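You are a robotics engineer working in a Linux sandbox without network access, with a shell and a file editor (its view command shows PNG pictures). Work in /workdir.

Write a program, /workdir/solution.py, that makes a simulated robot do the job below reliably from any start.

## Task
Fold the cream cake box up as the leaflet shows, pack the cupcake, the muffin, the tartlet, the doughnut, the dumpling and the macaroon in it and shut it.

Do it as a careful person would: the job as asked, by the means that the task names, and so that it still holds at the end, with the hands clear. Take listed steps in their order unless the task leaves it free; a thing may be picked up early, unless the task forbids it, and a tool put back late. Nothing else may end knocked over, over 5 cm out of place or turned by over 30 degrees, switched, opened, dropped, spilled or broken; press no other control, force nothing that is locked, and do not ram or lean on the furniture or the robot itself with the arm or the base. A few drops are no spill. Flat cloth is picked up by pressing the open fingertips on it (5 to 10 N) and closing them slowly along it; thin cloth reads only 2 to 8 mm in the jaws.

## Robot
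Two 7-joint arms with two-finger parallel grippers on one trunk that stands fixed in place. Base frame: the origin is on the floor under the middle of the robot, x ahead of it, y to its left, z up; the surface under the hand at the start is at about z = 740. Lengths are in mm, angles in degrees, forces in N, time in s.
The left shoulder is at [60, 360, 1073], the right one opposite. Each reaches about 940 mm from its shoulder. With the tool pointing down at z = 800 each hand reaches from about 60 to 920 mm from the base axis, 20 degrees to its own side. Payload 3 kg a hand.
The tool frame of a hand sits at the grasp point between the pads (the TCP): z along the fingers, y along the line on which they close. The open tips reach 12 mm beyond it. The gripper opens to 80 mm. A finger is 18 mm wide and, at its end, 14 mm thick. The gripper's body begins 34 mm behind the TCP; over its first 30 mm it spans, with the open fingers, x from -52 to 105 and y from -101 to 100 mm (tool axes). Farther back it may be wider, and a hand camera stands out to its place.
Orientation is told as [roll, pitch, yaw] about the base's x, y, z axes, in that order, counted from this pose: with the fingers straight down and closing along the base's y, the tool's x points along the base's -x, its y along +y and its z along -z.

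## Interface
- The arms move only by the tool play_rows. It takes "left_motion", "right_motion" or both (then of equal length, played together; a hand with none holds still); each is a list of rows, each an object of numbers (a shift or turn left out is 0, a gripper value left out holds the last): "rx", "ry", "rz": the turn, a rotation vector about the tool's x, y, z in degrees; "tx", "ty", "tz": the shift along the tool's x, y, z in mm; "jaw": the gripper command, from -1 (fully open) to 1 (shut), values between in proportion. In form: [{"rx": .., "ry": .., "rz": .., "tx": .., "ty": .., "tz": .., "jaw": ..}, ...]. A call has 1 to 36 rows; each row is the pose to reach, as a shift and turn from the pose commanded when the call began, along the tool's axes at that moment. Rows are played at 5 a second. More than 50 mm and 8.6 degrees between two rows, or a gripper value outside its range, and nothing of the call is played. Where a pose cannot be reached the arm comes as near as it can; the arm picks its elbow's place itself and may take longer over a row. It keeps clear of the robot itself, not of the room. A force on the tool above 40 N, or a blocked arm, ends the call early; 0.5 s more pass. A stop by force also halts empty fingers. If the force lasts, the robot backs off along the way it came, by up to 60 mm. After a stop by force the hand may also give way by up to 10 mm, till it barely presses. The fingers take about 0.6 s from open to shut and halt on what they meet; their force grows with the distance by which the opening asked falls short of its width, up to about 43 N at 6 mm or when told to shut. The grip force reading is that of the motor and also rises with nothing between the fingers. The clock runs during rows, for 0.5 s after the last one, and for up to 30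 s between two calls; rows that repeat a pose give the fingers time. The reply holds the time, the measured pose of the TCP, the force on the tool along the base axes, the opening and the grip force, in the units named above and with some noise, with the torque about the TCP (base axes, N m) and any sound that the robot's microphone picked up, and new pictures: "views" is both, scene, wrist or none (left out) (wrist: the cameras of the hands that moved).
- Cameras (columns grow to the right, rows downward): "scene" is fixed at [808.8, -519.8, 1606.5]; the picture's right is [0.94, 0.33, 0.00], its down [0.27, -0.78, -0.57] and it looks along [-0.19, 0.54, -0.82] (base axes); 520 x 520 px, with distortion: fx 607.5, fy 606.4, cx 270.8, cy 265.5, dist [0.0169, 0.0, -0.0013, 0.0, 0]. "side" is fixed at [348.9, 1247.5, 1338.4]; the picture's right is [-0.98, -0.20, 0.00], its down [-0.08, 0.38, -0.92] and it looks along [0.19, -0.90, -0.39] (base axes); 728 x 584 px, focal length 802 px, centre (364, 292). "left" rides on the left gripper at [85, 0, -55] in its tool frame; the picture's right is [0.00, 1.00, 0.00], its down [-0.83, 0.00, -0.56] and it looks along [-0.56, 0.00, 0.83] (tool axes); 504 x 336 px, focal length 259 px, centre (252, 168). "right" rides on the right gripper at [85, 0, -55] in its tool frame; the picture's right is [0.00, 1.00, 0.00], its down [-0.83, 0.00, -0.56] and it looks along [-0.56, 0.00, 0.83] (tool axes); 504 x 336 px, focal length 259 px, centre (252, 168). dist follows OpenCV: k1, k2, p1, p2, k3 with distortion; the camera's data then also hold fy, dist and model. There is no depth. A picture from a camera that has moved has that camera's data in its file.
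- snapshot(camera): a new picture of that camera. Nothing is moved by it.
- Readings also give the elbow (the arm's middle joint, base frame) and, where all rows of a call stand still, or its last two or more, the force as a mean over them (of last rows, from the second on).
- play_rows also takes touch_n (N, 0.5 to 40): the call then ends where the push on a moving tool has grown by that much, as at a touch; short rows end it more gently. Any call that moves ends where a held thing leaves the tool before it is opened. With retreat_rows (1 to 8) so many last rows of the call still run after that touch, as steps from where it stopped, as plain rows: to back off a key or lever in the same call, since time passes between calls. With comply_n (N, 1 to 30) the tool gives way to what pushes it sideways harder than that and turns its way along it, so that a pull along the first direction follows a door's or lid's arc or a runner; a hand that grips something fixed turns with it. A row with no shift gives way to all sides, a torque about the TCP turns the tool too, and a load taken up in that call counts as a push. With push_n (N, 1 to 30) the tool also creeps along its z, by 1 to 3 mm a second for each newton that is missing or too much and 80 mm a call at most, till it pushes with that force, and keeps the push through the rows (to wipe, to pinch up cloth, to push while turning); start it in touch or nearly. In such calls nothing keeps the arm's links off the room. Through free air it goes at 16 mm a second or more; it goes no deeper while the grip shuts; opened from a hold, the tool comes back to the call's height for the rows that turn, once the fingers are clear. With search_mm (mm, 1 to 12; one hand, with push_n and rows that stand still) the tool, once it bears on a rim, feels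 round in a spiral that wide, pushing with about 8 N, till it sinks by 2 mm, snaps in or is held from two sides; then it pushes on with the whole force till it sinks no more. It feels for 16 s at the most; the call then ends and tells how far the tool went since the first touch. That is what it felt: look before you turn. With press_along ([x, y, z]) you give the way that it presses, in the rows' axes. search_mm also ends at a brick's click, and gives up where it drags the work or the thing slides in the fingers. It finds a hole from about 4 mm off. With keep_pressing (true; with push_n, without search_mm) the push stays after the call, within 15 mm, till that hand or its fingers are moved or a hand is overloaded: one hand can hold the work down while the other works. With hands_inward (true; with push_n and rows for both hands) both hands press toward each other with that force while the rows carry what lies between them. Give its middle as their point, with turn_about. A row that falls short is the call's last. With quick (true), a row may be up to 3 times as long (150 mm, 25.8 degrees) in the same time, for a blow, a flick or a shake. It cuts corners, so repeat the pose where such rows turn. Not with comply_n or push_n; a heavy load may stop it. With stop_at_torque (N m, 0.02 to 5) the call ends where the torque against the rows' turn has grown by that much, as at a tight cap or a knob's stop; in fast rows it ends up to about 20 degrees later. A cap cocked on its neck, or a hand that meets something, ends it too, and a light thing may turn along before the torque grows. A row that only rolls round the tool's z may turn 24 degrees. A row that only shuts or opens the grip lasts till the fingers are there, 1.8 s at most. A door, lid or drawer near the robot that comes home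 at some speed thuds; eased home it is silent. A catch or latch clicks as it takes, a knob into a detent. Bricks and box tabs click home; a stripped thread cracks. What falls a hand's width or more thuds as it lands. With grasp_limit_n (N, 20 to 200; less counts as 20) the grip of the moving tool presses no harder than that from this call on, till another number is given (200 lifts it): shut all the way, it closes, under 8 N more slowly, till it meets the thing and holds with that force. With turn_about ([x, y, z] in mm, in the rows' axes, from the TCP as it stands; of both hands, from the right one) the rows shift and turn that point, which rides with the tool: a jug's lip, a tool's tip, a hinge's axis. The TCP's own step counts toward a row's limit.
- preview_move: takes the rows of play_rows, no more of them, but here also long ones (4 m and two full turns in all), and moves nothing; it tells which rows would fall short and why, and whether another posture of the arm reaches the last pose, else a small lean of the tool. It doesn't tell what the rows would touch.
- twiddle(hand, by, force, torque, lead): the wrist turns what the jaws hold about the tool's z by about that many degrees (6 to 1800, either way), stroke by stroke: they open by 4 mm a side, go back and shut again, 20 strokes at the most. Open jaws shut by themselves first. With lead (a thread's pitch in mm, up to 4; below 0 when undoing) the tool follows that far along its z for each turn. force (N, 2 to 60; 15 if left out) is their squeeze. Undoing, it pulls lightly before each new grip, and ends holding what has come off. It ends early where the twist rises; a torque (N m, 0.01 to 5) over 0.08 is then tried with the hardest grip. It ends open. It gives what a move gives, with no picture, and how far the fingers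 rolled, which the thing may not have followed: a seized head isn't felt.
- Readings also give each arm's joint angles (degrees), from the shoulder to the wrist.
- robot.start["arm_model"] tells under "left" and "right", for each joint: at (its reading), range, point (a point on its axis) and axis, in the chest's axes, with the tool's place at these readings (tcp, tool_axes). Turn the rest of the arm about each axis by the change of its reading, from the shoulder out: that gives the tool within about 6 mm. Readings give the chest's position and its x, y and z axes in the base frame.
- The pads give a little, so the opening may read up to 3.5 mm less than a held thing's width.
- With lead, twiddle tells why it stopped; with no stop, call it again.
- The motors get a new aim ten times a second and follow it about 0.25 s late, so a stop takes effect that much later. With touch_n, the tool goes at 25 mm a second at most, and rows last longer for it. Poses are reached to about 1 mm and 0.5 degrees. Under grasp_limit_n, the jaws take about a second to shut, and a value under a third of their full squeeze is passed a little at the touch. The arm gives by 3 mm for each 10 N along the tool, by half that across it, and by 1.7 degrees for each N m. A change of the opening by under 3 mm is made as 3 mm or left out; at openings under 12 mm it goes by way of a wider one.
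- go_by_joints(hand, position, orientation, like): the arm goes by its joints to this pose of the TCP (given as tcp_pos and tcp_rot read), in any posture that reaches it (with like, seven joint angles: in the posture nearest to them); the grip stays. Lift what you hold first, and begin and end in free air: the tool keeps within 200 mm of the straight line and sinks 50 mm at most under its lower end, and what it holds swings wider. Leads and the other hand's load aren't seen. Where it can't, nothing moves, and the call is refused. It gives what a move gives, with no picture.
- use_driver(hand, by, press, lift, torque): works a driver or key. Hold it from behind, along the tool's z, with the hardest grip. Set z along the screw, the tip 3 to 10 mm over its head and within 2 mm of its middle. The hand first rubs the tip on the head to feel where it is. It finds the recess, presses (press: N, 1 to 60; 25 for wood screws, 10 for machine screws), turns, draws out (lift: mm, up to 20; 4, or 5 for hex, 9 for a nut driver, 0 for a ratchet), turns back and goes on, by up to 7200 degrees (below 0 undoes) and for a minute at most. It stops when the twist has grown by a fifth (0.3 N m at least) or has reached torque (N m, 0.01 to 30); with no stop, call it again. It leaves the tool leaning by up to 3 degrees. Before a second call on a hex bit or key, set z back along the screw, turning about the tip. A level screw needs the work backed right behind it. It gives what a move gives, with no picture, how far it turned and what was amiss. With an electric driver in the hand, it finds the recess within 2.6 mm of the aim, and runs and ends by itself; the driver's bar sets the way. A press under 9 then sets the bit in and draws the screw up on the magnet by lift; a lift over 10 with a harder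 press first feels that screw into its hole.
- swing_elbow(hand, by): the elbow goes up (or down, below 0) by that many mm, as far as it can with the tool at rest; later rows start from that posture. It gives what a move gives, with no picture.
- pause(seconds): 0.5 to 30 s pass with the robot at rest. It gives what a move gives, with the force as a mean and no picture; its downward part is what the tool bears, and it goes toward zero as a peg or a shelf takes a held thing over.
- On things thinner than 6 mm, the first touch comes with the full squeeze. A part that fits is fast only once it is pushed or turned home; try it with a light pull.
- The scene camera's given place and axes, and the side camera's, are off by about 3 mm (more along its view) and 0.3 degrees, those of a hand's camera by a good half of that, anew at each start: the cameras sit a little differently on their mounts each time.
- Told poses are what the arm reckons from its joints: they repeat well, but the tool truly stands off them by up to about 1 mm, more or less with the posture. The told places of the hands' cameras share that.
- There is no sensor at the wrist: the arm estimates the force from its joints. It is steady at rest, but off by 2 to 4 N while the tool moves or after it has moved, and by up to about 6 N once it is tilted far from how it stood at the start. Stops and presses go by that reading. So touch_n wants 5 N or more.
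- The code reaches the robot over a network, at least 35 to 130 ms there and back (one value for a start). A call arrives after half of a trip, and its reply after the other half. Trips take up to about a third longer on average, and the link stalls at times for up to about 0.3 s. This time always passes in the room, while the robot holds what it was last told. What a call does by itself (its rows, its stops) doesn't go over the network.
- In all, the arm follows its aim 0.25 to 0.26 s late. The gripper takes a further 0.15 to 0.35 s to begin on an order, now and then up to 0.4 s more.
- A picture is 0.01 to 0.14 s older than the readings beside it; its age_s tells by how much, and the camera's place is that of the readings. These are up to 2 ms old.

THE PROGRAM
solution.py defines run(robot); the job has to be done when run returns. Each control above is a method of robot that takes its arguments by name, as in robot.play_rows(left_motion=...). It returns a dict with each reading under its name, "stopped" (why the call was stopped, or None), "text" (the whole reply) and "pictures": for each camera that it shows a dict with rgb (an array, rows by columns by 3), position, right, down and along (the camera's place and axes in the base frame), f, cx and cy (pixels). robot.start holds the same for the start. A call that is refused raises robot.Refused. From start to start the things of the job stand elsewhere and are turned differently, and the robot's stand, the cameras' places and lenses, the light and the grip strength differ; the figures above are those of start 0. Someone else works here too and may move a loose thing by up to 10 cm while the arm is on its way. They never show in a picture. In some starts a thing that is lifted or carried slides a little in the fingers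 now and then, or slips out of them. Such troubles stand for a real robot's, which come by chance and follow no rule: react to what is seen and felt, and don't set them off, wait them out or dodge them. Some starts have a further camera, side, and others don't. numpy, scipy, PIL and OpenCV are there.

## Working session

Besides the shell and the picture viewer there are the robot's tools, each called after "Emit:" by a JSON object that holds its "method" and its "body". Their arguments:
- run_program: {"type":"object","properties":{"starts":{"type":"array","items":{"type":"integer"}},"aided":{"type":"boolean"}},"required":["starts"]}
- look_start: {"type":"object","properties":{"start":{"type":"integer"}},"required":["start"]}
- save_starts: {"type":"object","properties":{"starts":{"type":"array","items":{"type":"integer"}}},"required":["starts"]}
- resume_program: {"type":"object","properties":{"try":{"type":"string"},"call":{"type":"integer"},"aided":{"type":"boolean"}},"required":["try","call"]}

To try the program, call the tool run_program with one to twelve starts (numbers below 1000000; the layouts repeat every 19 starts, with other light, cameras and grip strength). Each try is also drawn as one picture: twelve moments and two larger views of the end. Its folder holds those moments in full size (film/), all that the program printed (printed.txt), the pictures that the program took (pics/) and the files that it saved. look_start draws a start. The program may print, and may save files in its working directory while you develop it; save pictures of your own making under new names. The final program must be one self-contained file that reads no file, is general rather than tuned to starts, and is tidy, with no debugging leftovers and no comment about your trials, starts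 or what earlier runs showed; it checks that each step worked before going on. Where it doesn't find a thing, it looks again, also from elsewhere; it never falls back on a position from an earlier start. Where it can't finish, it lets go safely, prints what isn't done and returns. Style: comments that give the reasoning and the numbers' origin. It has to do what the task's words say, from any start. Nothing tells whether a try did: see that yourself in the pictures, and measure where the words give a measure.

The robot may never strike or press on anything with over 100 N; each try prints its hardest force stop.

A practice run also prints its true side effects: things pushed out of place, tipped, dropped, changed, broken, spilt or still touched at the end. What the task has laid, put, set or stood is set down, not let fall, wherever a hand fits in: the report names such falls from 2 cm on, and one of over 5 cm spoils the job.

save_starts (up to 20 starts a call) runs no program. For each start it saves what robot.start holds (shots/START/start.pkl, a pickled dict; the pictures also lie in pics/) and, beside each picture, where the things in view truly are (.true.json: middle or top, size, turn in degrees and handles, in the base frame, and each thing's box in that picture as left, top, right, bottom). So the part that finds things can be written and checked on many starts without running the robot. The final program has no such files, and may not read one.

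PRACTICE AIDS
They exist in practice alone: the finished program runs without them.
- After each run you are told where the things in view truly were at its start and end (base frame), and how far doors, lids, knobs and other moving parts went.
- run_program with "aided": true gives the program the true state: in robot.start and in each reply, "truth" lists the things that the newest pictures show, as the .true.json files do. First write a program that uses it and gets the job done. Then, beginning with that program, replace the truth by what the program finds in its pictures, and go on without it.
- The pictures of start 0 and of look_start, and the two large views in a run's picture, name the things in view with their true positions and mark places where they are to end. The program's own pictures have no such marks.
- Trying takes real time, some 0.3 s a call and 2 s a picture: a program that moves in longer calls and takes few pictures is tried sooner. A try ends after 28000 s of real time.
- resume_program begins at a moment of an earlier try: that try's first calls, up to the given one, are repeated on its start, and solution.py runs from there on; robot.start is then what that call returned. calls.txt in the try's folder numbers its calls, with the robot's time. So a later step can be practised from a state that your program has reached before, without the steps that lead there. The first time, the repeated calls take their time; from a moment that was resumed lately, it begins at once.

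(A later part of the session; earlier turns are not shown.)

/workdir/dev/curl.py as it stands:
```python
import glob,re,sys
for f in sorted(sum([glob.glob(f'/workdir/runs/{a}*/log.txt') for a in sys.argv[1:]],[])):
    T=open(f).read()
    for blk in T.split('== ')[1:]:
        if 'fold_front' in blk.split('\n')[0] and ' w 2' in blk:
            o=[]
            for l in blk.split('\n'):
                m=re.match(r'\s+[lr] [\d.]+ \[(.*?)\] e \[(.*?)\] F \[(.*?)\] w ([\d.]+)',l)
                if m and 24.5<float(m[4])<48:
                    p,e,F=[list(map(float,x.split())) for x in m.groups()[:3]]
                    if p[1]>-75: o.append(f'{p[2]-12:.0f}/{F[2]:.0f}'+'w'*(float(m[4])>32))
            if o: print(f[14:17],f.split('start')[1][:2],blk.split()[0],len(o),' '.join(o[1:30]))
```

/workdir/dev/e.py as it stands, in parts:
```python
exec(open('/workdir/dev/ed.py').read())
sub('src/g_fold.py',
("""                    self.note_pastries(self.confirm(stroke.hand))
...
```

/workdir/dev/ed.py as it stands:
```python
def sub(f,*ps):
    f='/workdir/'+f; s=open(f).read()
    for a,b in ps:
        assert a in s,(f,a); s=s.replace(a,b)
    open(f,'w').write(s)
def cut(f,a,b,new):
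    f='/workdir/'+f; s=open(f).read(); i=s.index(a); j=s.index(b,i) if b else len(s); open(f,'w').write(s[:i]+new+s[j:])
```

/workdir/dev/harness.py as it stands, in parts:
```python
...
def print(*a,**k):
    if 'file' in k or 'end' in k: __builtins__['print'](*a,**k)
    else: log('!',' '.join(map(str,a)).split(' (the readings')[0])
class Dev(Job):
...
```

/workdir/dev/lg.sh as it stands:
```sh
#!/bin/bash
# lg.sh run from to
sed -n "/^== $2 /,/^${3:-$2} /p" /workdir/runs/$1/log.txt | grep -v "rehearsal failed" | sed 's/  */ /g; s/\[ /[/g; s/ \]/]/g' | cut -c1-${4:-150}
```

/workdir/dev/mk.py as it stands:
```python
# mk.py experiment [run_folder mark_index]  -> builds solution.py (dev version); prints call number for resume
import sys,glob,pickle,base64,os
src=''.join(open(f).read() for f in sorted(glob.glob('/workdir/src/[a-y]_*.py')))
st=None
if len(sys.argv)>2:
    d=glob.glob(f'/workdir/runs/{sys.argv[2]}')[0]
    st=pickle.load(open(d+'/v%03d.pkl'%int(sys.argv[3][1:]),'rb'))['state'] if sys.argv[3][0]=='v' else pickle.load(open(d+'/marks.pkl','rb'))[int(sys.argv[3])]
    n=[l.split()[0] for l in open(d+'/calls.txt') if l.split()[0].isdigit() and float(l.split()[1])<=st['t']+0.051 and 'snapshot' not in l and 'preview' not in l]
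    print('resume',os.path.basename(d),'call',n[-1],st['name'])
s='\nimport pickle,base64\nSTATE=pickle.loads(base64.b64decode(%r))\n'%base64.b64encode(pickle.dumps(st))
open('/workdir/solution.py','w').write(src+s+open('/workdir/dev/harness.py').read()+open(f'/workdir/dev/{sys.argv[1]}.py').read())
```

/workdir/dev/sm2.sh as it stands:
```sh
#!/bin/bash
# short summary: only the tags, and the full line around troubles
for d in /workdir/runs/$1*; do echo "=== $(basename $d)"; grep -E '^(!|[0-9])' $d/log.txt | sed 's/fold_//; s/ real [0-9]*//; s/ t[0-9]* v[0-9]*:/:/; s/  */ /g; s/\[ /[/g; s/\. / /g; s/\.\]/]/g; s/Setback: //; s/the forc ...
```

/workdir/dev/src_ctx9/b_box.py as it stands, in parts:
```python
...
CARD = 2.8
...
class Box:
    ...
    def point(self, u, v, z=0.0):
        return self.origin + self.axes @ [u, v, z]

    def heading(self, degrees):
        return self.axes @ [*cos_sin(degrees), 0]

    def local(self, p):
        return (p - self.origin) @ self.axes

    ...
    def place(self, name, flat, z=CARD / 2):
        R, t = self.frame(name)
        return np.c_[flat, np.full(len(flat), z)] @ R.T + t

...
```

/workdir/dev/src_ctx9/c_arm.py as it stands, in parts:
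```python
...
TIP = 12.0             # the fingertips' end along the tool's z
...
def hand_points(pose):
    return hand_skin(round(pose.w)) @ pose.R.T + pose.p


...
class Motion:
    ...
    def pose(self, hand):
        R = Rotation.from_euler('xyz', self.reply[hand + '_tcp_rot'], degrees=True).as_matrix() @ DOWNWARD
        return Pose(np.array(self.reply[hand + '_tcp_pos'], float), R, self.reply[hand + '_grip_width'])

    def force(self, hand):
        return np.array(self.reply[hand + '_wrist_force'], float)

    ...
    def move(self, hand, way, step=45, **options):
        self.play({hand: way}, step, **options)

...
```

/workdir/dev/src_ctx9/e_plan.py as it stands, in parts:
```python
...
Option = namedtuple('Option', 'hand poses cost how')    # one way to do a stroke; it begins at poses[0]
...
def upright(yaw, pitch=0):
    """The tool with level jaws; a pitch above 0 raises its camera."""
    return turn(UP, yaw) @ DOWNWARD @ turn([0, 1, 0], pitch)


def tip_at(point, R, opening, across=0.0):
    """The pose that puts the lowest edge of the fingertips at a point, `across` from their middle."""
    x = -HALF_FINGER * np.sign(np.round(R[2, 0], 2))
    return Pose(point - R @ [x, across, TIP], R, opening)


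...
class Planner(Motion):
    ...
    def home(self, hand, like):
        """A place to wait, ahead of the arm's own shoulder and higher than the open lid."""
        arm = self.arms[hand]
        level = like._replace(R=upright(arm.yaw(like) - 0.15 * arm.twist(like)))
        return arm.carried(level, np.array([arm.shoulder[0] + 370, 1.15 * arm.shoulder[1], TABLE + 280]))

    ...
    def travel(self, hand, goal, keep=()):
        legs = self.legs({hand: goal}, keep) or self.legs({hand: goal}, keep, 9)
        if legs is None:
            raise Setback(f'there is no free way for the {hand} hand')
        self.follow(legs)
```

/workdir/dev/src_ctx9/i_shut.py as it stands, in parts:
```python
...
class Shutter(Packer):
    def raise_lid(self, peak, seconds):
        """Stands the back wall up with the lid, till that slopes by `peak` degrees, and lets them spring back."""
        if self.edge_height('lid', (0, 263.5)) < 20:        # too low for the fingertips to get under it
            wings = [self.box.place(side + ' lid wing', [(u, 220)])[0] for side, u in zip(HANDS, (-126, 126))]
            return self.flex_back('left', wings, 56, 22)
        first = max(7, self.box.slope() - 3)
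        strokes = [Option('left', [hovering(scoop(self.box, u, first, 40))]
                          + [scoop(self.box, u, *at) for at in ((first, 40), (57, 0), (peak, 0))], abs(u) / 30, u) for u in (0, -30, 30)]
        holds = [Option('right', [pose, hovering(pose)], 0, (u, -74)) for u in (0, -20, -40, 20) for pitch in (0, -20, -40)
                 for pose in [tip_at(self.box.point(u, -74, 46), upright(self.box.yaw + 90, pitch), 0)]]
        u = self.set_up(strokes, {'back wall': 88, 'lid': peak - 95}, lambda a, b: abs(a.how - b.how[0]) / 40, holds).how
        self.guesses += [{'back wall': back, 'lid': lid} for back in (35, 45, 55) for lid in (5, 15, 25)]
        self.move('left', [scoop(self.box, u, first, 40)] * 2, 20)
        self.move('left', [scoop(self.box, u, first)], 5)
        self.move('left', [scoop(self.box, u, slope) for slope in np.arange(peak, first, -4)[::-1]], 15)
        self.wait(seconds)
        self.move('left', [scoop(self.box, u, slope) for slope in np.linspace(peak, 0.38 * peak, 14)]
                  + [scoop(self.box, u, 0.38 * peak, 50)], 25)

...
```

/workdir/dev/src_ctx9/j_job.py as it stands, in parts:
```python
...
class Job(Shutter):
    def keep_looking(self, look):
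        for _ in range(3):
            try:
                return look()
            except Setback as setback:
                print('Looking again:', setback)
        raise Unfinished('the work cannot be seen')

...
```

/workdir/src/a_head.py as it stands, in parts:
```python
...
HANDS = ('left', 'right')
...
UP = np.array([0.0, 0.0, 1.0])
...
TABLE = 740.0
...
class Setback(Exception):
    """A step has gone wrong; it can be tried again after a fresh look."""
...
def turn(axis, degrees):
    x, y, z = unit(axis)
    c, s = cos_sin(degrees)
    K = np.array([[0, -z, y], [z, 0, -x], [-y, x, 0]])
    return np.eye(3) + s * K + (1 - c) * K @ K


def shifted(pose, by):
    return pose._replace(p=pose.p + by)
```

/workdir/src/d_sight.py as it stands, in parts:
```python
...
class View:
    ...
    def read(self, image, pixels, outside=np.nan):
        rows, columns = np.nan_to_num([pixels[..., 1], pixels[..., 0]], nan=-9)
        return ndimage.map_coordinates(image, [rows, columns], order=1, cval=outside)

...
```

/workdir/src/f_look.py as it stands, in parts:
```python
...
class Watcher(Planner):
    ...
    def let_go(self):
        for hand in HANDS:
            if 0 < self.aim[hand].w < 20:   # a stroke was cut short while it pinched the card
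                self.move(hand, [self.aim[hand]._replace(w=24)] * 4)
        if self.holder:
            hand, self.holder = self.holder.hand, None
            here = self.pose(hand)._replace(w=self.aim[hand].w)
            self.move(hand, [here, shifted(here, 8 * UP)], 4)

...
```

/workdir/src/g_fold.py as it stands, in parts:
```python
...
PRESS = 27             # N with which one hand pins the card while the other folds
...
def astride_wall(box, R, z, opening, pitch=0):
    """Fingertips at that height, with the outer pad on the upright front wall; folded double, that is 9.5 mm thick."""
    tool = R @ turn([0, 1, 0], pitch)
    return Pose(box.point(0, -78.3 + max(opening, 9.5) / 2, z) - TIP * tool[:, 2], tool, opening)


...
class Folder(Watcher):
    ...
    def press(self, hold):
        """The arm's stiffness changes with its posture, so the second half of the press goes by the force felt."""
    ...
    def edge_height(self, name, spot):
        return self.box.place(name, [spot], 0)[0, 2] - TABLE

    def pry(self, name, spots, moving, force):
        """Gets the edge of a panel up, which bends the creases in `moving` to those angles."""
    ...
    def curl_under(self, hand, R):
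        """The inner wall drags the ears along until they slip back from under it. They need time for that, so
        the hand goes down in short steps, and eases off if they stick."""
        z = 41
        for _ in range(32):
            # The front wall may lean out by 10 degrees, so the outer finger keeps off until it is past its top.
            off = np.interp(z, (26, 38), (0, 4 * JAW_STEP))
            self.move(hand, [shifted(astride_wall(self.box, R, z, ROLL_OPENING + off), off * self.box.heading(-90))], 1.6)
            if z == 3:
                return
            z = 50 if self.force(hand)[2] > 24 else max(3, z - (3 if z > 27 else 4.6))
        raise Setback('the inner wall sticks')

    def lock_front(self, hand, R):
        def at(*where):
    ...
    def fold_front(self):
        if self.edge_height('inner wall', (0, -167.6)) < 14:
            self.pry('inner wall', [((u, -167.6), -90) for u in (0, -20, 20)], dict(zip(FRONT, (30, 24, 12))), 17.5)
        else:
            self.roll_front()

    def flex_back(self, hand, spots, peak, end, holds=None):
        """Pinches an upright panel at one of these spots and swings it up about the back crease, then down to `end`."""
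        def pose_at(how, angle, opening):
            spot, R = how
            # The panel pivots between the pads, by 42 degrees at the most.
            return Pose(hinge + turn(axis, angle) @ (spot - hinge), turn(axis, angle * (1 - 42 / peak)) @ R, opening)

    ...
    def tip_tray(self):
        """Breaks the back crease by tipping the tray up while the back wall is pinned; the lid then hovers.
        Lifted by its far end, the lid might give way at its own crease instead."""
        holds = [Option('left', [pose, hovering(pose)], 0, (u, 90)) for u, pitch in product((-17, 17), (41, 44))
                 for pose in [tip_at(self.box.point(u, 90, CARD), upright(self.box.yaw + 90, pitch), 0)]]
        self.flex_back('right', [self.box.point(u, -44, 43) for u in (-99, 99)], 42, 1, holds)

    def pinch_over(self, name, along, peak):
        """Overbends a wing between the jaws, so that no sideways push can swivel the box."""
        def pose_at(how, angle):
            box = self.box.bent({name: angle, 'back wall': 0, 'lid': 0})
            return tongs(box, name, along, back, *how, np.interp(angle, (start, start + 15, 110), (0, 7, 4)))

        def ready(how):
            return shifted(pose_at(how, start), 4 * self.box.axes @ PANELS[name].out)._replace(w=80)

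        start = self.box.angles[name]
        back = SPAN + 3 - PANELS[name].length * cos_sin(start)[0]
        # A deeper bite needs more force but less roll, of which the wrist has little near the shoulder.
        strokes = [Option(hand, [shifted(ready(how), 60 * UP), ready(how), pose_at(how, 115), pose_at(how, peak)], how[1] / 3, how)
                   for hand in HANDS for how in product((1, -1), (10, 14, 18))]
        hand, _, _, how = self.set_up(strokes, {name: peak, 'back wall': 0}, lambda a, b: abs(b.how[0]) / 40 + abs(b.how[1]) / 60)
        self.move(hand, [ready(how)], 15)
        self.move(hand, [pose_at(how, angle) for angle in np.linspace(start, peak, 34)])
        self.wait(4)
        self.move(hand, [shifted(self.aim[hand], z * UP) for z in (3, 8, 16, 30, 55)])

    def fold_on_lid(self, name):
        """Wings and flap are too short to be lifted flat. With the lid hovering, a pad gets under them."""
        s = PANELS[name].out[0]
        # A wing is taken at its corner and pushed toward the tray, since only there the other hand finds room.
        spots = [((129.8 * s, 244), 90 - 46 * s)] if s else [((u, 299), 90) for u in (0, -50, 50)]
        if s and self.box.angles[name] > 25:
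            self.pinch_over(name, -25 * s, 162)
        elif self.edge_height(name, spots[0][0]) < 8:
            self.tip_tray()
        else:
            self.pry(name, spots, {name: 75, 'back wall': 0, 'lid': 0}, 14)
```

```bash
cd /workdir && python3 - <<'E'
exec(open('/workdir/dev/ed.py').read())
sub('src/f_look.py',("""            if 0 < self.aim[hand].w < 20:   # a stroke was cut short while it pinched the card
                self.move(hand, [self.aim[hand]._replace(w=24)] * 4)
""","""            if 0 < self.aim[hand].w < 24:   # a stroke was cut short while it pinched the card
                self.move(hand, [self.aim[hand]._replace(w=34)] * 4)
"""))
E
cat > dev/extra.py <<'E'
def probe(d):
    def curl(hand,R):
        global PRESS
        hold=d.holder; H=hold.hand
        def at(z,w=28):
            off=np.interp(z,(26,38),(0,12.8)); return shifted(astride_wall(d.box,R,z,w+off),off*d.box.heading(-90))
        for k in range(14):
            if k in (7,): PRESS=14; d.move(H,[shifted(hold.poses[0],8*UP)],4); d.press(hold)
            o=[]
            for z,w in [(z,28) for z in (41,38,35,32,29,26,21,17,12,8,3)]+[(7,20),(7,13),(7,28),(20,28),(34,28)]:
                q=np.array(d.reply[H+'_joint angles']); p=d.pose(H).p
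                try: d.move(hand,[at(z,w)]*(1 if z!=7 else 4),1.6 if z!=7 else 45)
                except Setback as e:
                    o.append((z,w,str(e)[11:80].replace('the force on the tool passed its limit at','')[:28],np.array(d.reply[H+'_joint angles'])-q,d.pose(H).p-p)); d.move(H,[shifted(hold.poses[0],8*UP)],4); d.press(hold)
            print(k,PRESS,d.box.local(d.pose(H).p),d.force(H),o)
        raise Setback('end')
    d.curl_under=curl
    d.fold_front()
E
python3 dev/multi.py "112_start12 17 probe(d)"
```

```text
resume 112_start12 call 444 fold_front 
```

Emit:
{"method": "resume_program", "body": {"try": "112_start12", "call": 444, "aided": true}}

```text
start 12: the program ran to its end; ended at 1197 s after 248 calls; force stops 3, the hardest at 56 N; side effects: order box back is still touched; picture: runs/120_start12/film.png
truly, at the start (base frame, mm): cream cake box middle [446.0, 203.0, 741.0], turned 10.0 degrees; cupcake middle [546.0, -21.0, 754.0], turned -180.0 degrees; cream cake box inside top [446.0, 205.0, 743.0], turned 10.0 degrees; muffin middle [700.0, -76.0, 755.0], turned -105.0 degrees; tartlet middle [432.0, -41.0, 752.0], turned 107.0 degrees; doughnut middle [639.0, 24.0, 754.0], turned -96.0 degrees; dumpling middle [374.0, -175.0, 755.0], turned -96.0 degrees; macaroon middle [512.0, -107.0, 755.0], turned -8.0 degrees; leaflet middle [757.0, 306.0, 873.0], turned -88.0 degrees; cream cake box right back ear middle [549.0, 319.0, 741.0], turned to 0.0 degrees (shut 90.0, open 0.0); cream cake box right side middle [565.0, 223.0, 741.0], turned to 0.0 degrees (shut 90.0, open 0.0); cream cake box right lid wing middle [523.0, 413.0, 741.0], turned to 0.0 degrees (shut 90.0, open 0.0); cream cake box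 back wall middle [430.0, 300.0, 741.0], turned to -0.0 degrees (shut 90.0, open 0.0); cream cake box right front ear middle [582.0, 124.0, 741.0], turned to -0.0 degrees (shut 90.0, open 0.0); cream cake box lid middle [414.0, 392.0, 741.0], turned to 0.0 degrees (shut 90.0, open 0.0); cream cake box front wall middle [463.0, 106.0, 741.0], turned to -0.0 degrees (shut 90.0, open 0.0)
truly, at the end (base frame, mm): cream cake box middle [459.0, 263.0, 741.0], turned 4.0 degrees; cupcake middle [546.0, -21.0, 754.0], turned -180.0 degrees; cream cake box inside top [459.0, 265.0, 743.0], turned 4.0 degrees; muffin middle [700.0, -76.0, 755.0], turned -105.0 degrees; tartlet middle [432.0, -41.0, 752.0], turned 107.0 degrees; doughnut middle [639.0, 24.0, 754.0], turned -96.0 degrees; dumpling middle [374.0, -175.0, 755.0], turned -96.0 degrees; macaroon middle [512.0, -107.0, 755.0], turned -8.0 degrees; cream cake box wall top middle [465.0, 190.0, 785.0], turned to 80.8 degrees (shut 90.0, open 0.0); cream cake box back wall middle [452.0, 361.0, 741.0], turned to -0.0 degrees (shut 90.0, open 0.0); cream cake box inner wall middle [464.0, 193.0, 764.0], turned to 98.1 degrees (shut 90.0, open 0.0); cream cake box front wall middle [465.0, 186.0, 763.0], turned to 89.4 degrees (shut 90.0, open 0.0); cream cake box left front ear middle [392.0, 185.0, 764.0], turned to 89.5 degrees (shut 90.0, open 0.0); cream cake box left back ear middle [379.0, 335.0, 763.0], turned to 80.7 degrees (shut 90.0, open 0.0); cream cake box right front ear middle [537.0, 195.0, 764.0], turned to 89.5 degrees (shut 90.0, open 0.0); cream cake box right back ear middle [529.0, 345.0, 763.0], turned to 80.7 degrees (shut 90.0, open 0.0)
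truly, parts that move: cream cake box right back ear turns from 90 (shut) to 0 (open) degrees: 0 at the start, 0 to 81 on the way, 80.7 at the end; cream cake box right side turns from 90 (shut) to 0 (open) degrees: 0 at the start, 0 to 86.1 on the way, 86.1 at the end; cream cake box right lid wing turns from 90 (shut) to 0 (open) degrees: 0 at the start, 0 to 0.1 on the way, 0.1 at the end; cream cake box back wall turns from 90 (shut) to 0 (open) degrees: -0 at the start, -0.1 to 6 on the way, -0 at the end; cream cake box right front ear turns from 90 (shut) to 0 (open) degrees: -0 at the start, -0 to 90 on the way, 89.5 at the end; cream cake box lid turns from 90 (shut) to 0 (open) degrees: 0 at the start, 0 to 0.1 on the way, 0.1 at the end; cream cake box front wall turns from 90 (shut) to 0 (open) degrees: -0 at the start, -0 to 90.6 on the way, 89.4 at the end; cream cake box inner wall turns from 90 (shut) to 0 (open) degrees: 23 at the start, 23 to 108.5 on the way, 98.1 at the end
```

```bash
cd /workdir; grep -E '^!|PAIR' runs/120*/log.txt | sed 's/  */ /g; s/array//g'; grep -E '^  l ' runs/120*/log.txt | sed 's/  */ /g' | cut -c1-70 | head -8
```

```text
 PAIR ('right', 0, 0) [ 0. -101. 74.] hold ('left', -120, -17) (0, 105) 2.9 s cpu
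! 0 27 [ -3. 100.7 16.8] [-1.4 -2. 25.8] []
! 1 27 [ -3.1 101.4 17. ] [-2.8 -5.1 28. ] [(3, 28, 'row 3 (right hand): 43 N (t', ([-0.1, -0.2, 0.1, 0.1, 0. , 0. , 0.1]), ([1.3, 1. , 0.2])), (7, 13, 'row 3 (left hand): 56 N (th', ([ 0. , -0.1, 0.3, 0. , 0.1, 0.1, 0. ]), ([ 1. , -1.5, 0.4]))]
! 2 27 [ -2.9 100.9 17.1] [-3.9 -1.1 5.3] []
! 3 27 [ -2.6 100.8 16.9] [-2.1 -2. 23.4] [(7, 13, 'row 3 (left hand): 40 N (th', ([0. , 0. , 0.1, 0. , 0.1, 0.1, 0.1]), ([ 0.3, -0.4, 0.3]))]
! 4 27 [ -2.6 100.8 16.9] [-2.9 -1.9 23.7] []
! 5 27 [ -2.7 100.7 17.3] [-3.6 -0.2 2.6] []
! 6 27 [ -2.3 100.8 17.1] [-3.3 1. 2.7] []
! 7 14 [ -2.2 101.9 17.2] [-0.8 -0.9 1. ] []
! 8 14 [ -2.2 101.9 17.2] [-0.8 -1.2 1.6] []
! 9 14 [ -2.2 101.9 17.2] [-0.8 -1.5 1. ] []
! 10 14 [ -2.2 101.9 17.2] [-1.8 -1.6 1. ] []
! 11 14 [ -2.2 101.9 17.2] [-2.3 -0.9 1.1] []
! 12 14 [ -2.2 101.9 17.2] [-2.2 -1.3 0. ] []
! 13 14 [ -2.2 101.9 17.2] [-2.5 -0.8 1.2] []
! UNFINISHED end
 l 831.9 [ -2.3 100.8 28.9] e [0.1 0. 0.1] F [-1.8 -1.4 1.6] w 0.0 26.
 l 839.0 [ -2.6 100.9 17. ] e [ 2.1 -0. 6.9] F [-1.8 -2.6 23. ] w 0.0 
 l 839.9 [ -2.7 100.9 16.9] e [ 2.4 -0. 8. ] F [-0.6 -1.9 25.9] w 0.0 
 l 883.9 [ -2.9 100.1 24.1] e [-0.5 -0.6 -0.7] F [-1.9 -1.3 0.6] w 0.0
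 l 886.7 [ -3.6 100.6 16.9] e [ 1.2 -0.4 6.8] F [-2.1 -1.3 27.9] w 0.0
 l 887.5 [ -3.6 100.6 16.9] e [ 1.1 -0.4 6.6] F [-2. -1.1 28. ] w 0.0 
 l 892.3 [ -2.9 101.2 24.2] e [-0.5 0.5 -0.6] F [-2.9 -0. 0. ] w 0.0 0
 l 895.1 [ -3.1 101.3 17.1] e [1.6 0.3 7. ] F [-3.3 -2.2 21.7] w 0.0 0
```

```bash
cd /workdir && rm dev/extra.py; cat > dev/x26.py <<'E'
def run(robot):
    global PRESS
    d=Dev(robot); d.keep_looking(d.survey); H='left'; rng=np.random.default_rng(1)
    d.travel('right',d.home('right',d.aim['right']))
    for spot,yaw,pitch,PRESS in (((0,105),-120,-17,27),((0,105),-120,-17,15),((0,105),-120,0,27),((0,30),-120,-17,27),((0,105),-90,-17,27),((-120,-30),-120,35,27),((0,30),-120,35,27),((0,30),-120,20,27)):
        pose=tip_at(d.box.point(*spot,CARD),upright(d.box.yaw+yaw,pitch),0); hold=Option(H,[pose],0,spot); o=[]
        try:
            d.let_go(); d.travel(H,shifted(pose,12*UP)); d.press(hold)
        except Setback as e: print(spot,e); continue
        for k in range(10):
            a=d.aim[H]; x=np.cumsum(rng.normal(0,0.7,(35,3))*[1,1,0.3],0); x-=np.linspace(0,1,35)[:,None]*x[-1]; x=np.clip(x,-3.5,3.5)
            try: d.move(H,[shifted(a,v) for v in x]+[a])
            except Setback as e:
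                o.append(str(e).split(' N')[0][-3:]); d.move(H,[shifted(pose,8*UP)],4); d.press(hold)
        print(spot,yaw,pitch,PRESS,round(hand_points(d.pose(H))[:,2].min()-740,1),d.force(H),o)
    d.let_go()
E
python3 dev/mk.py x26
```

```text
(no output)
```

Emit:
{"method": "run_program", "body": {"starts": [12], "aided": true}}

```text
start 12: the program ran to its end; ended at 733 s after 136 calls; force stops 0; side effects: none; picture: runs/121_start12/film.png
truly, at the start (base frame, mm): cream cake box middle [446.0, 203.0, 741.0], turned 10.0 degrees; cupcake middle [546.0, -21.0, 754.0], turned -180.0 degrees; cream cake box inside top [446.0, 205.0, 743.0], turned 10.0 degrees; muffin middle [700.0, -76.0, 755.0], turned -105.0 degrees; tartlet middle [432.0, -41.0, 752.0], turned 107.0 degrees; doughnut middle [639.0, 24.0, 754.0], turned -96.0 degrees; dumpling middle [374.0, -175.0, 755.0], turned -96.0 degrees; macaroon middle [512.0, -107.0, 755.0], turned -8.0 degrees; leaflet middle [757.0, 306.0, 873.0], turned -88.0 degrees; cream cake box right back ear middle [549.0, 319.0, 741.0], turned to 0.0 degrees (shut 90.0, open 0.0); cream cake box right side middle [565.0, 223.0, 741.0], turned to 0.0 degrees (shut 90.0, open 0.0); cream cake box right lid wing middle [523.0, 413.0, 741.0], turned to 0.0 degrees (shut 90.0, open 0.0); cream cake box back wall middle [430.0, 300.0, 741.0], turned to -0.0 degrees (shut 90.0, open 0.0); cream cake box right front ear middle [582.0, 124.0, 741.0], turned to -0.0 degrees (shut 90.0, open 0.0); cream cake box lid middle [414.0, 392.0, 741.0], turned to 0.0 degrees (shut 90.0, open 0.0); cream cake box front wall middle [463.0, 106.0, 741.0], turned to -0.0 degrees (shut 90.0, open 0.0)
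truly, at the end (base frame, mm): cream cake box middle [437.0, 203.0, 742.0], turned 9.0 degrees; cupcake middle [546.0, -21.0, 754.0], turned -180.0 degrees; cream cake box inside top [437.0, 205.0, 743.0], turned 9.0 degrees; muffin middle [700.0, -76.0, 755.0], turned -105.0 degrees; tartlet middle [432.0, -41.0, 752.0], turned 107.0 degrees; doughnut middle [639.0, 24.0, 754.0], turned -96.0 degrees; dumpling middle [374.0, -175.0, 755.0], turned -96.0 degrees; macaroon middle [512.0, -107.0, 755.0], turned -8.0 degrees; cream cake box back wall middle [421.0, 300.0, 742.0], turned to 0.0 degrees (shut 90.0, open 0.0); cream cake box right side middle [556.0, 222.0, 742.0], turned to 0.0 degrees (shut 90.0, open 0.0); cream cake box right back ear middle [540.0, 318.0, 742.0], turned to 0.0 degrees (shut 90.0, open 0.0); cream cake box front wall middle [453.0, 106.0, 742.0], turned to 0.0 degrees (shut 90.0, open 0.0); cream cake box left side middle [318.0, 184.0, 742.0], turned to 0.0 degrees (shut 90.0, open 0.0); cream cake box left back ear middle [303.0, 280.0, 742.0], turned to 0.0 degrees (shut 90.0, open 0.0); cream cake box wall top middle [456.0, 81.0, 742.0], turned to -0.0 degrees (shut 90.0, open 0.0); cream cake box lid middle [407.0, 392.0, 742.0], turned to -0.0 degrees (shut 90.0, open 0.0)
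truly, parts that move: cream cake box right back ear turns from 90 (shut) to 0 (open) degrees: 0 at the start, 0 to 0 on the way, 0 at the end; cream cake box right side turns from 90 (shut) to 0 (open) degrees: 0 at the start, 0 to 0 on the way, 0 at the end; cream cake box right lid wing turns from 90 (shut) to 0 (open) degrees: 0 at the start, 0 to 0 on the way, 0 at the end; cream cake box back wall turns from 90 (shut) to 0 (open) degrees: -0 at the start, -0 to -0 on the way, 0 at the end; cream cake box right front ear turns from 90 (shut) to 0 (open) degrees: -0 at the start, -0 to -0 on the way, -0 at the end; cream cake box lid turns from 90 (shut) to 0 (open) degrees: 0 at the start, 0 to 0.2 on the way, -0 at the end; cream cake box front wall turns from 90 (shut) to 0 (open) degrees: -0 at the start, -0 to -0 on the way, 0 at the end; cream cake box left back ear turns from 90 (shut) to 0 (open) degrees: 0 at the start, 0 to 0 on the way, 0 at the end
```

```bash
cd /workdir; grep -E '^!|PAIR' runs/121*/log.txt | sed 's/  */ /g; s/array//g'
```

```text
! survey [446.9 202. ] 9.7 6 
! (0, 105) -120 -17 27 2.6 [-2.3 -1.8 24.7] []
! (0, 105) -120 -17 15 2.7 [ 0.2 1.9 16. ] []
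! (0, 105) -120 0 27 2.8 [-5.8 0.3 28.9] []
! (0, 30) -120 -17 27 2.5 [-2.4 -0.3 26.4] []
! (0, 105) -90 -17 27 2.4 [-2.2 -1.7 27.3] []
! (-120, -30) -120 35 27 2.4 [-7.9 0.4 24.6] []
! (0, 30) -120 35 27 2.4 [-6.3 -0.1 27.7] []
! (0, 30) -120 20 27 2.7 [-2.6 0.1 28.3] []
```

```bash
cd /workdir && dev/lg.sh 105_start6 4 4 150 | head -18; dev/lg.sh 112_start9 14 14 150 | head -14; python3 - <<'E'
exec(open('/workdir/dev/ed.py').read())
sub('src/g_fold.py',("""            if z == 3:
                return
""","""            if z == 3:
                return
            # The wall between the fingers now keeps the box in place. Its jerks would only jar the other hand.
            if self.pose(hand).p[2] < TABLE + TIP + 42:
                self.let_go()
"""))
E
python3 dev/multi.py "112_start12 17 d.attempt(d.fold_front)" "112_start15 13 d.attempt(d.fold_front)"
```

```text
== 4 fold_side RS
 l 108.8 [-119.6 -29.7 29.7] e [0.2 0.1 0.1] F [-1.8 -1.4 -1.6] w 0.0 29.2 | oF [-0.7 -0.7 0.4]
 l 115.4 [-120. -29.9 17.7] e [2.1 -0.3 6.8] F [4.5 4.3 25.6] w 0.0 29.9 | oF [1. -0.4 1.3]
 l 116.2 [-120. -29.9 17.7] e [2.3 -0.3 7.2] F [4.5 4.2 26.] w 0.0 29.8 | oF [1. -0.5 1.3]
 confirm v9 [0. 0.] 0.0 
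 PAIR ('right', 90, 0) [110. -30. 74.] hold ('left', -120, 35) (-120, -30) 2.3 s cpu
 r 119.8 [110.6 -30.5 13.8] e [1. -0.5 1.1] F [0.5 -0.3 2.9] w 76.0 0.1 | oF [4.4 4. 26.2]
 r 121.4 [103.5 -30.4 13.7] e [1.9 -0.4 0.7] F [5.1 -0.3 3.5] w 76.4 1.5 | oF [4.3 4.2 26.2]
 r 122.8 [102.2 -30.3 13.4] e [7.9 -1.6 1.4] F [15.8 -0.9 2.5] w 77.7 7.2 | oF [-8.1 3.3 22.6]
 l 122.8 [-120.1 -30. 17.8] e [-2.8 -0.7 5.2] F [-8.1 3.3 22.6] w 0.0 30.0 | oF [15.8 -0.9 2.5]
 r 123.7 [101.9 -30.5 13.3] e [8.7 -2. 1.4] F [18.2 1.6 1.4] w 78.1 8.5 | oF [-10.7 3.4 29.2]
 l 123.7 [-120.1 -30. 17.7] e [-2.9 -0.8 6.8] F [-10.7 3.4 29.2] w 0.0 29.6 | oF [18.2 1.6 1.4]
 TXT ['stopped in row 2 (left hand): the force on the tool passed its limit at 105 N (the readings are from after the stop); the commanded pose is now
 RECKON left [-1.7 -1.9 7.2] 0.4
 RECKON right [10.3 -6.4 -2.4] 2.9
 r 125.3 [103.6 -32.5 13.4] e [29.7 -4. -25.1] F [3.3 -4.3 2.3] w 76.2 0.0 | oF [2. -1.5 1.7]
! Setback: stopped in row 2 (left hand): the force on the tool passed its limit at 105 N
 l 126.5 [-119.8 -30.9 25.1] e [-1.3 0.5 -1.] F [-0.4 0.3 -0.1] w 0.0 0.1 | oF [1.6 0.2 0.8]
== 14 fold_front 
 l 602.0 [-44.9 60.1 26.4] e [0.1 0.1 -0.4] F [0.2 0.3 -0.5] w 0.0 18.2 | oF [-0.2 -1.3 0.5]
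 l 608.6 [-44.6 60.2 15.1] e [2.7 0.7 7.1] F [3.6 -0.1 15.9] w 0.0 19.1 | oF [1.2 -1. -0.6]
 l 609.8 [-44.7 60.2 15.] e [4.2 1. 11.7] F [1.3 0.6 28.5] w 0.0 18.9 | oF [1.1 -1. -0.6]
 confirm v29 [0. 0.] 0.0 
 PAIR ('right', 180, 0) [-0. -135. 74.] hold ('left', -60, 0) (-45, 60) 2.8 s cpu
 r 613.2 [0. -135.1 14.5] e [0. 0.2 1.5] F [1. -2.9 2.4] w 76.4 0.0 | oF [1.5 0.6 28.2]
 r 614.7 [0. -128.4 14.6] e [0. -1.1 0.9] F [0.2 -5. -0.5] w 77.0 1.9 | oF [1.5 0.5 28.4]
 r 616.4 [0.3 -126.6 14.1] e [1.7 -5.1 -1.4] F [0.9 -17.6 0.3] w 79.6 6.8 | oF [-0.1 17.9 30.1]
 l 616.4 [-44.7 59.9 15.] e [3.6 8.1 12.] F [-0.1 17.9 30.1] w 0.0 19.2 | oF [0.9 -17.6 0.3]
 TXT ['stopped in row 9 (left hand): the force on the tool passed its limit at 45 N (the readings are from after the stop); the commanded pose is now 
 RECKON left [5.2 6.5 12.8] 0.5
 RECKON right [0.3 -7.7 -9.1] 0.4
! Setback: stopped in row 9 (left hand): the force on the tool passed its limit at 45 N
resume 112_start12 call 444 fold_front 
resume 112_start15 call 372 fold_front 
```

Emit:
{"method": "resume_program", "body": {"try": "112_start15", "call": 372, "aided": true}}

```text
start 15: the program ran to its end; ended at 679 s after 37 calls; force stops 0; side effects: none; picture: runs/122_start15/film.png
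truly, at the start (base frame, mm): cream cake box middle [577.0, 132.0, 741.0], turned -4.0 degrees; cupcake middle [392.0, -119.0, 754.0], turned -174.0 degrees; cream cake box inside top [577.0, 134.0, 743.0], turned -4.0 degrees; muffin middle [470.0, -335.0, 755.0], turned 161.0 degrees; tartlet middle [564.0, -170.0, 752.0], turned 108.0 degrees; doughnut middle [685.0, -154.0, 754.0], turned 4.0 degrees; dumpling middle [441.0, -253.0, 755.0], turned -90.0 degrees; macaroon middle [471.0, -87.0, 755.0], turned -44.0 degrees; cream cake box right back ear middle [703.0, 221.0, 741.0], turned to 0.0 degrees (shut 90.0, open 0.0); leaflet middle [855.0, 111.0, 873.0], turned -93.0 degrees; cream cake box right side middle [697.0, 124.0, 741.0], turned to 0.0 degrees (shut 90.0, open 0.0); cream cake box back wall middle [583.0, 230.0, 741.0], turned to -0.0 degrees (shut 90.0, open 0.0); cream cake box right lid wing middle [700.0, 318.0, 741.0], turned to 0.0 degrees (shut 90.0, open 0.0); cream cake box lid middle [590.0, 323.0, 741.0], turned to 0.0 degrees (shut 90.0, open 0.0); cream cake box right front ear middle [690.0, 24.0, 741.0], turned to -0.0 degrees (shut 90.0, open 0.0); cream cake box front wall middle [570.0, 34.0, 741.0], turned to -0.0 degrees (shut 90.0, open 0.0)
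truly, at the end (base frame, mm): cream cake box middle [542.0, 162.0, 742.0], turned -5.0 degrees; cupcake middle [392.0, -119.0, 754.0], turned -174.0 degrees; cream cake box inside top [542.0, 164.0, 743.0], turned -5.0 degrees; muffin middle [470.0, -335.0, 755.0], turned 161.0 degrees; tartlet middle [564.0, -170.0, 752.0], turned 108.0 degrees; doughnut middle [685.0, -154.0, 754.0], turned 4.0 degrees; dumpling middle [441.0, -253.0, 755.0], turned -90.0 degrees; macaroon middle [471.0, -87.0, 755.0], turned -44.0 degrees; cream cake box wall top middle [535.0, 89.0, 785.0], turned to 88.2 degrees (shut 90.0, open 0.0); cream cake box lid middle [560.0, 353.0, 742.0], turned to 0.0 degrees (shut 90.0, open 0.0); cream cake box lid flap middle [568.0, 441.0, 741.0], turned to 0.0 degrees (shut 90.0, open 0.0); cream cake box front wall middle [535.0, 86.0, 763.0], turned to 89.3 degrees (shut 90.0, open 0.0); cream cake box inner wall middle [535.0, 93.0, 764.0], turned to 90.9 degrees (shut 90.0, open 0.0); cream cake box right front ear middle [606.0, 82.0, 763.0], turned to 89.5 degrees (shut 90.0, open 0.0); cream cake box left lid wing middle [450.0, 366.0, 742.0], turned to 0.3 degrees (shut 90.0, open 0.0); cream cake box left front ear middle [463.0, 96.0, 763.0], turned to 89.5 degrees (shut 90.0, open 0.0)
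truly, parts that move: cream cake box right back ear turns from 90 (shut) to 0 (open) degrees: 0 at the start, 0 to 81 on the way, 80.6 at the end; cream cake box right side turns from 90 (shut) to 0 (open) degrees: 0 at the start, 0 to 90.2 on the way, 90.2 at the end; cream cake box back wall turns from 90 (shut) to 0 (open) degrees: -0 at the start, -0 to 0.9 on the way, -0 at the end; cream cake box right lid wing turns from 90 (shut) to 0 (open) degrees: 0 at the start, 0 to 0.1 on the way, 0.1 at the end; cream cake box lid turns from 90 (shut) to 0 (open) degrees: 0 at the start, 0 to 0.1 on the way, 0 at the end; cream cake box right front ear turns from 90 (shut) to 0 (open) degrees: -0 at the start, -0 to 93.3 on the way, 89.5 at the end; cream cake box front wall turns from 90 (shut) to 0 (open) degrees: -0 at the start, -0 to 90.6 on the way, 89.3 at the end; cream cake box inner wall turns from 90 (shut) to 0 (open) degrees: 0.1 at the start, 0.1 to 106.3 on the way, 90.9 at the end
```

```bash
cd /workdir; python3 dev/curl.py 122; dev/sm2.sh 122 120; sed 's/  */ /g' runs/122*/log.txt | tail -14 | cut -c1-100
```

```text
122 15 0 12 44/7w 41/8w 39/7w 36/10w 34/11 31/11 24/9 20/9 15/8 11/7 5/4
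=== 122_start15
0 front : LOCKED
 r 643.9 [ 0.7 -65.5 45.5] e [0.7 0.4 4.5] F [ 0.8 -4.1 10.8] w 31.0 1.4 | oF [ 0.3 -0.3 -2. ]
 r 645.1 [ 1.1 -63.8 43.3] e [1.1 0.5 5.3] F [ 0.6 -6.4 11. ] w 29.2 4.7 | oF [ 0.2 -0.3 -2. ]
 r 647.0 [ 1.2 -63.8 35.6] e [1.2 0.5 2.2] F [ 1.6 -3.1 9.4] w 28.2 2.7 | oF [ 0.3 -0.3 -2. ]
 r 648.2 [ 1.1 -64. 32.1] e [1.1 0.3 3.3] F [ 2.6 -3.2 9.3] w 28.5 2.9 | oF [ 0.2 -0.3 -2. ]
 r 649.5 [ 0.9 -64.3 27.1] e [0.9 0. 2.9] F [ 0.7 -5.1 7.8] w 28.5 2.9 | oF [ 0.3 -0.3 -2. ]
 r 650.7 [ 1.2 -64.5 22.6] e [ 1.2 -0.2 3. ] F [-0.2 -5. 7.1] w 28.5 3.7 | oF [ 0.4 -0.3 -2. ]
 r 651.9 [ 0.5 -63.6 16.8] e [0.5 0.7 1.8] F [-0.6 -2. 4.2] w 28.5 3.6 | oF [ 0.3 -0.3 -2. ]
 r 654.3 [ 0.3 -72.3 18.7] e [ 0.3 -0.5 -0.3] F [-1. -0.3 2. ] w 14.2 14.7 | oF [ 0.5 -0.5 -2.1]
 r 657.1 [ -0.2 -73.8 18.8] e [-0.2 -0.3 -0.2] F [ 1.4 -0.6 3.7] w 9.2 16.6 | oF [ 0.6 -0.2 -2.2]
 r 658.9 [ 0.9 -73.5 16.3] e [0.9 0. 5.3] F [-3.1 -4.5 16.4] w 9.2 17.4 | oF [ 0.6 -0.2 -2.2]
 r 661.8 [ 0. -66.9 19. ] e [ 0. -0.6 -1. ] F [-1. -1. 1.2] w 24.2 0.0 | oF [ 0.5 -0.2 -2.2]
 TXT ['heard: click, click']
 r 667.8 [ -0.7 -73.9 58.2] e [ 2.1 2.9 12.7] F [-0.4 -3. 26.7] w 0.0 29.9 | oF [ 0.6 -0.1 -2.3]
0 fold_front t679 v2: FW=90 WT=85 IW=95 LS=89 LFE=90 RS=89 RFE=90 real 94
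```

```bash
cd /workdir && for r in 105_start0 105_start8 112_start9 112_start10 112_start13 112_start14 112_start15 112_start16; do dev/sm2.sh $r 50 | tail -1 | sed 's/.*LOCKED//; s/|[0-9]* [0-9]+[0-9][^|]*//g; s/|! another[^|]*//g; s/raise_lid ://g' | cut -c1-330; done
```

```text
|16 BW=8|17 BW=3 LLW=38|18 LLW=89|19 RLW=37|20 RLW=90|21 lid=-2 LF=48|22  BW=40 lid=-31 moved [-1 10 0]|23  lid=3|24  5+1|25  4+2|26  3+3|27  2+4|28  1+5|29  0+6|30  BW=44 lid=15|31 shut_lid : BW=85 lid=90 LF=91 moved [0 -3 0]|32 shut_lid : lid=93 LF=88
|14 slide : moved [-11 -53 3]|15 BW=8|16 BW=4 LLW=40|17 LLW=88|18 BW=10|! Looking again: a pose was out of reach|19 BW=4 RLW=38|20 RLW=89|21 LF=49 POSE ERR [-1.3 -2.8 -0.1] tilt 0|22  BW=35 lid=3|23  5+1|24  4+2|25  3+3|26  2+4|27  1+5|28  0+6|29  BW=44 lid=24|30 shut_lid : BW=85 lid=90 LF=90 moved [0 -6 -0]|31 shut_lid :|32 shu
|23 slide : moved [4 -93 -1]|24 BW=6|25 BW=3 LLW=42|26 LLW=89|27 BW=9|28 BW=3 RLW=40|29 RLW=91|30 LF=46|31  BW=17 lid=2|32  BW=35 ANG ERR {lid: (5, 0.1)}|33 pack_one : ANG ERR {lid: (5, 0.1)}|34  5+1 ANG ERR {lid: (5, 0.1)}|35  4+2 ANG ERR {lid: (5, 0.1)}|36  4+2 ANG ERR {lid: (5, 0.1)}|37  3+3 ANG ERR {lid: (5, 0.1)}|38  2+4 AN
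|19 BW=7|20 BW=3 LLW=42|21 LLW=89|22 BW=10 lid=1|23 BW=4 lid=-2 RLW=41|24 RLW=87|25 LF=50|26  BW=20|27  BW=35 lid=2|28  5+1|29  4+2|30  3+3|31  2+4|32  1+5|33  0+6|34  BW=44 lid=24|35 shut_lid : BW=88 lid=91 LF=85 moved [1 -3 0]
 moved [-0 4 0]|15 slide : moved [6 -92 -0]|16 BW=10|17 BW=3 LLW=42|18 LLW=88|19 RLW=37 ANG ERR {RLW: (37, 41.8)}|20 RLW=89|21 lid=-4 LF=50|22  BW=19 lid=-0|23  BW=36|24  5+1|25  4+2|26  3+3|! the pastry has been moved|27  3+3|28  2+4|29  1+5|30  0+6|31  BW=42 lid=26 ANG ERR {lid: (26, 20.|32 shut_lid : BW=88 lid=92 LF=85
 moved [11 -24 -6]|15 BW=9|16 BW=4 LLW=41|17 LLW=89|18 BW=11|19 BW=2 RLW=36|20 RLW=87|21 lid=2 LF=48|22  BW=18|23  BW=35 lid=4|24  5+1|25  4+2|26  3+3|27  2+4|28  1+5|29  0+6|30  BW=43 lid=25|! the box has been moved|31 shut_lid :|32 shut_lid : BW=88 lid=91 LF=85
|16 BW=8|17 BW=3 LLW=40|18 LLW=88|19 RLW=39|20 RLW=89|21 LF=48|22  BW=19|23  BW=36|24  5+1|25  4+2|26  3+3|! the pastry has been moved|27  3+3|28  2+4|29  2+4|30  1+5|31  0+6|32  BW=45 lid=23|33 shut_lid : BW=88 lid=91 LF=85 moved [2 -4 -0] A
|16 slide : moved [6 -62 9]|17 BW=9|18 BW=3 LLW=44|19 LLW=91|20 RLW=40 moved [-4 1 -0]|21 RLW=85|22 LF=48|23  BW=22|24  BW=38 lid=2|! the pastry has been moved|25 pack_one : |26 pack_one : |27  5+1|28  4+2|29  3+3|30  2+4|31  1+5|32  0+6|33  BW=44 lid=24|34 shut_lid : BW=88 lid=91 LF=85 moved [-0 -4 0]
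```

```bash
cd /workdir
python3 - <<'E'
exec(open('/workdir/dev/ed.py').read())
sub('src/g_fold.py',("turn(axis, angle * (1 - 42 / peak))","turn(axis, angle * max(0, 1 - 42 / peak))"),
("""    def pinch_over(self""",'''    def lift_by_wing(self, peak, end):
        """Once the wings stand, they are the handles by which the lid is raised."""
        self.flex_back('left', [self.box.place(side + ' lid wing', [(u, 220)])[0] for side, u in zip(HANDS, (-126, 126))], peak, end)

    def pinch_over(self'''),
("""        elif self.edge_height(name, spots[0][0]) < 8:
            self.tip_tray()
        else:
            self.pry(name, spots, {name: 75, 'back wall': 0, 'lid': 0}, 14)
""","""        elif self.edge_height(name, spots[0][0]) >= 8:
            self.pry(name, spots, {name: 75, 'back wall': 0, 'lid': 0}, 14)
        elif s:
            self.tip_tray()
        else:
            self.lift_by_wing(36, 4)
"""))
sub('src/i_shut.py',("""            wings = [self.box.place(side + ' lid wing', [(u, 220)])[0] for side, u in zip(HANDS, (-126, 126))]
            return self.flex_back('left', wings, 56, 22)
""","""            return self.lift_by_wing(56, 22)
"""))
E
python3 dev/multi.py "117_start12 13 d.fold('lid flap',30,d.fold_on_lid,'lid flap');d.until(lambda d=d: d.box.slope()>30,'rise',d.raise_lid,102,0.5);d.pack();d.shut()"; head -3 runs/117_start12/calls.txt
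```

```text
resume 117_start12 call 1055 fold_on_lid RLW
1 4.5 s preview_move
2 7.5 s play_rows
3 11.2 s play_rows
```

Emit:
{"method": "resume_program", "body": {"try": "117_start12", "call": 1055, "aided": true}}

```text
start 12: the program ran to its end; ended at 2429 s after 389 calls; force stops 0; side effects: order cake was dropped, not set down; doughnut was let fall 11 cm into its place; picture: runs/123_start12/film.png
truly, at the start (base frame, mm): cream cake box middle [446.0, 203.0, 741.0], turned 10.0 degrees; cupcake middle [546.0, -21.0, 754.0], turned -180.0 degrees; cream cake box inside top [446.0, 205.0, 743.0], turned 10.0 degrees; muffin middle [700.0, -76.0, 755.0], turned -105.0 degrees; tartlet middle [432.0, -41.0, 752.0], turned 107.0 degrees; doughnut middle [639.0, 24.0, 754.0], turned -96.0 degrees; dumpling middle [374.0, -175.0, 755.0], turned -96.0 degrees; macaroon middle [512.0, -107.0, 755.0], turned -8.0 degrees; leaflet middle [757.0, 306.0, 873.0], turned -88.0 degrees; cream cake box right back ear middle [549.0, 319.0, 741.0], turned to 0.0 degrees (shut 90.0, open 0.0); cream cake box right side middle [565.0, 223.0, 741.0], turned to 0.0 degrees (shut 90.0, open 0.0); cream cake box right lid wing middle [523.0, 413.0, 741.0], turned to 0.0 degrees (shut 90.0, open 0.0); cream cake box back wall middle [430.0, 300.0, 741.0], turned to -0.0 degrees (shut 90.0, open 0.0); cream cake box right front ear middle [582.0, 124.0, 741.0], turned to -0.0 degrees (shut 90.0, open 0.0); cream cake box lid middle [414.0, 392.0, 741.0], turned to 0.0 degrees (shut 90.0, open 0.0); cream cake box front wall middle [463.0, 106.0, 741.0], turned to -0.0 degrees (shut 90.0, open 0.0)
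truly, at the end (base frame, mm): cream cake box middle [442.0, 288.0, 741.0], turned -2.0 degrees; cupcake middle [494.0, 315.0, 757.0], turned -179.0 degrees; muffin middle [494.0, 264.0, 758.0], turned -105.0 degrees; tartlet middle [389.0, 321.0, 755.0], turned 105.0 degrees; doughnut middle [443.0, 318.0, 757.0], turned -92.0 degrees; dumpling middle [387.0, 269.0, 758.0], turned -95.0 degrees; macaroon middle [442.0, 268.0, 758.0], turned -8.0 degrees; cream cake box back wall middle [445.0, 366.0, 763.0], turned to 87.9 degrees (shut 90.0, open 0.0); cream cake box right back ear middle [520.0, 359.0, 763.0], turned to 89.7 degrees (shut 90.0, open 0.0); cream cake box left back ear middle [370.0, 364.0, 763.0], turned to 89.7 degrees (shut 90.0, open 0.0); cream cake box lid middle [442.0, 295.0, 782.0], turned to 93.9 degrees (shut 90.0, open 0.0); cream cake box right lid wing middle [538.0, 289.0, 766.0], turned to 87.4 degrees (shut 90.0, open 0.0); cream cake box left lid wing middle [347.0, 296.0, 766.0], turned to 87.4 degrees (shut 90.0, open 0.0); cream cake box right side middle [541.0, 285.0, 763.0], turned to 89.4 degrees (shut 90.0, open 0.0); cream cake box left side middle [343.0, 292.0, 763.0], turned to 89.4 degrees (shut 90.0, open 0.0); cream cake box wall top middle [440.0, 215.0, 785.0], turned to 84.4 degrees (shut 90.0, open 0.0)
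truly, parts that move: cream cake box right back ear turns from 90 (shut) to 0 (open) degrees: 0 at the start, 0 to 90.1 on the way, 89.7 at the end; cream cake box right side turns from 90 (shut) to 0 (open) degrees: 0 at the start, 0 to 90 on the way, 89.4 at the end; cream cake box right lid wing turns from 90 (shut) to 0 (open) degrees: 0 at the start, 0 to 143.6 on the way, 87.4 at the end; cream cake box back wall turns from 90 (shut) to 0 (open) degrees: -0 at the start, -0.1 to 90.6 on the way, 87.9 at the end; cream cake box right front ear turns from 90 (shut) to 0 (open) degrees: -0 at the start, -0 to 92.7 on the way, 89.5 at the end; cream cake box lid turns from 90 (shut) to 0 (open) degrees: 0 at the start, -2.8 to 93.9 on the way, 93.9 at the end; cream cake box front wall turns from 90 (shut) to 0 (open) degrees: -0 at the start, -0 to 90.5 on the way, 89.3 at the end; cream cake box inner wall turns from 90 (shut) to 0 (open) degrees: 23 at the start, -16.6 to 107.4 on the way, 94.6 at the end
```

```bash
cd /workdir; dev/sm2.sh 123 120
```

```text
=== 123_start12
0 BW=6 ANG ERR {LLW: (90, 86.0)}|1 LF=50 ANG ERR {LLW: (90, 86.0)}|2 raise_lid : BW=21 ANG ERR {LLW: (90, 86.0)}|3 raise_lid : BW=35 lid=3 ANG ERR {LLW: (90, 86.0)}|4  5+1 ANG ERR {LLW: (90, 86.0)}|! a pose was out of reach|5  4+2 ANG ERR {LLW: (90, 86.0)}|6  4+2 ANG ERR {LLW: (90, 86.0)}|7  3+3 ANG ERR {LLW: (90, 86.0)}|8  2+4 ANG ERR {LLW: (90, 86.0)}|9  1+5 ANG ERR {LLW: (90, 86.0)}|10  0+6 ANG ERR {LLW: (90, 86.0)}|11 raise_lid : BW=44 lid=24 ANG ERR {LLW: (90, 86.0)}|12 shut_lid : BW=88 lid=91 LF=85 ANG ERR {RBE: (76, 89.7), LBE: (78, 89.7), RLW: (83, 87.4)}
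```

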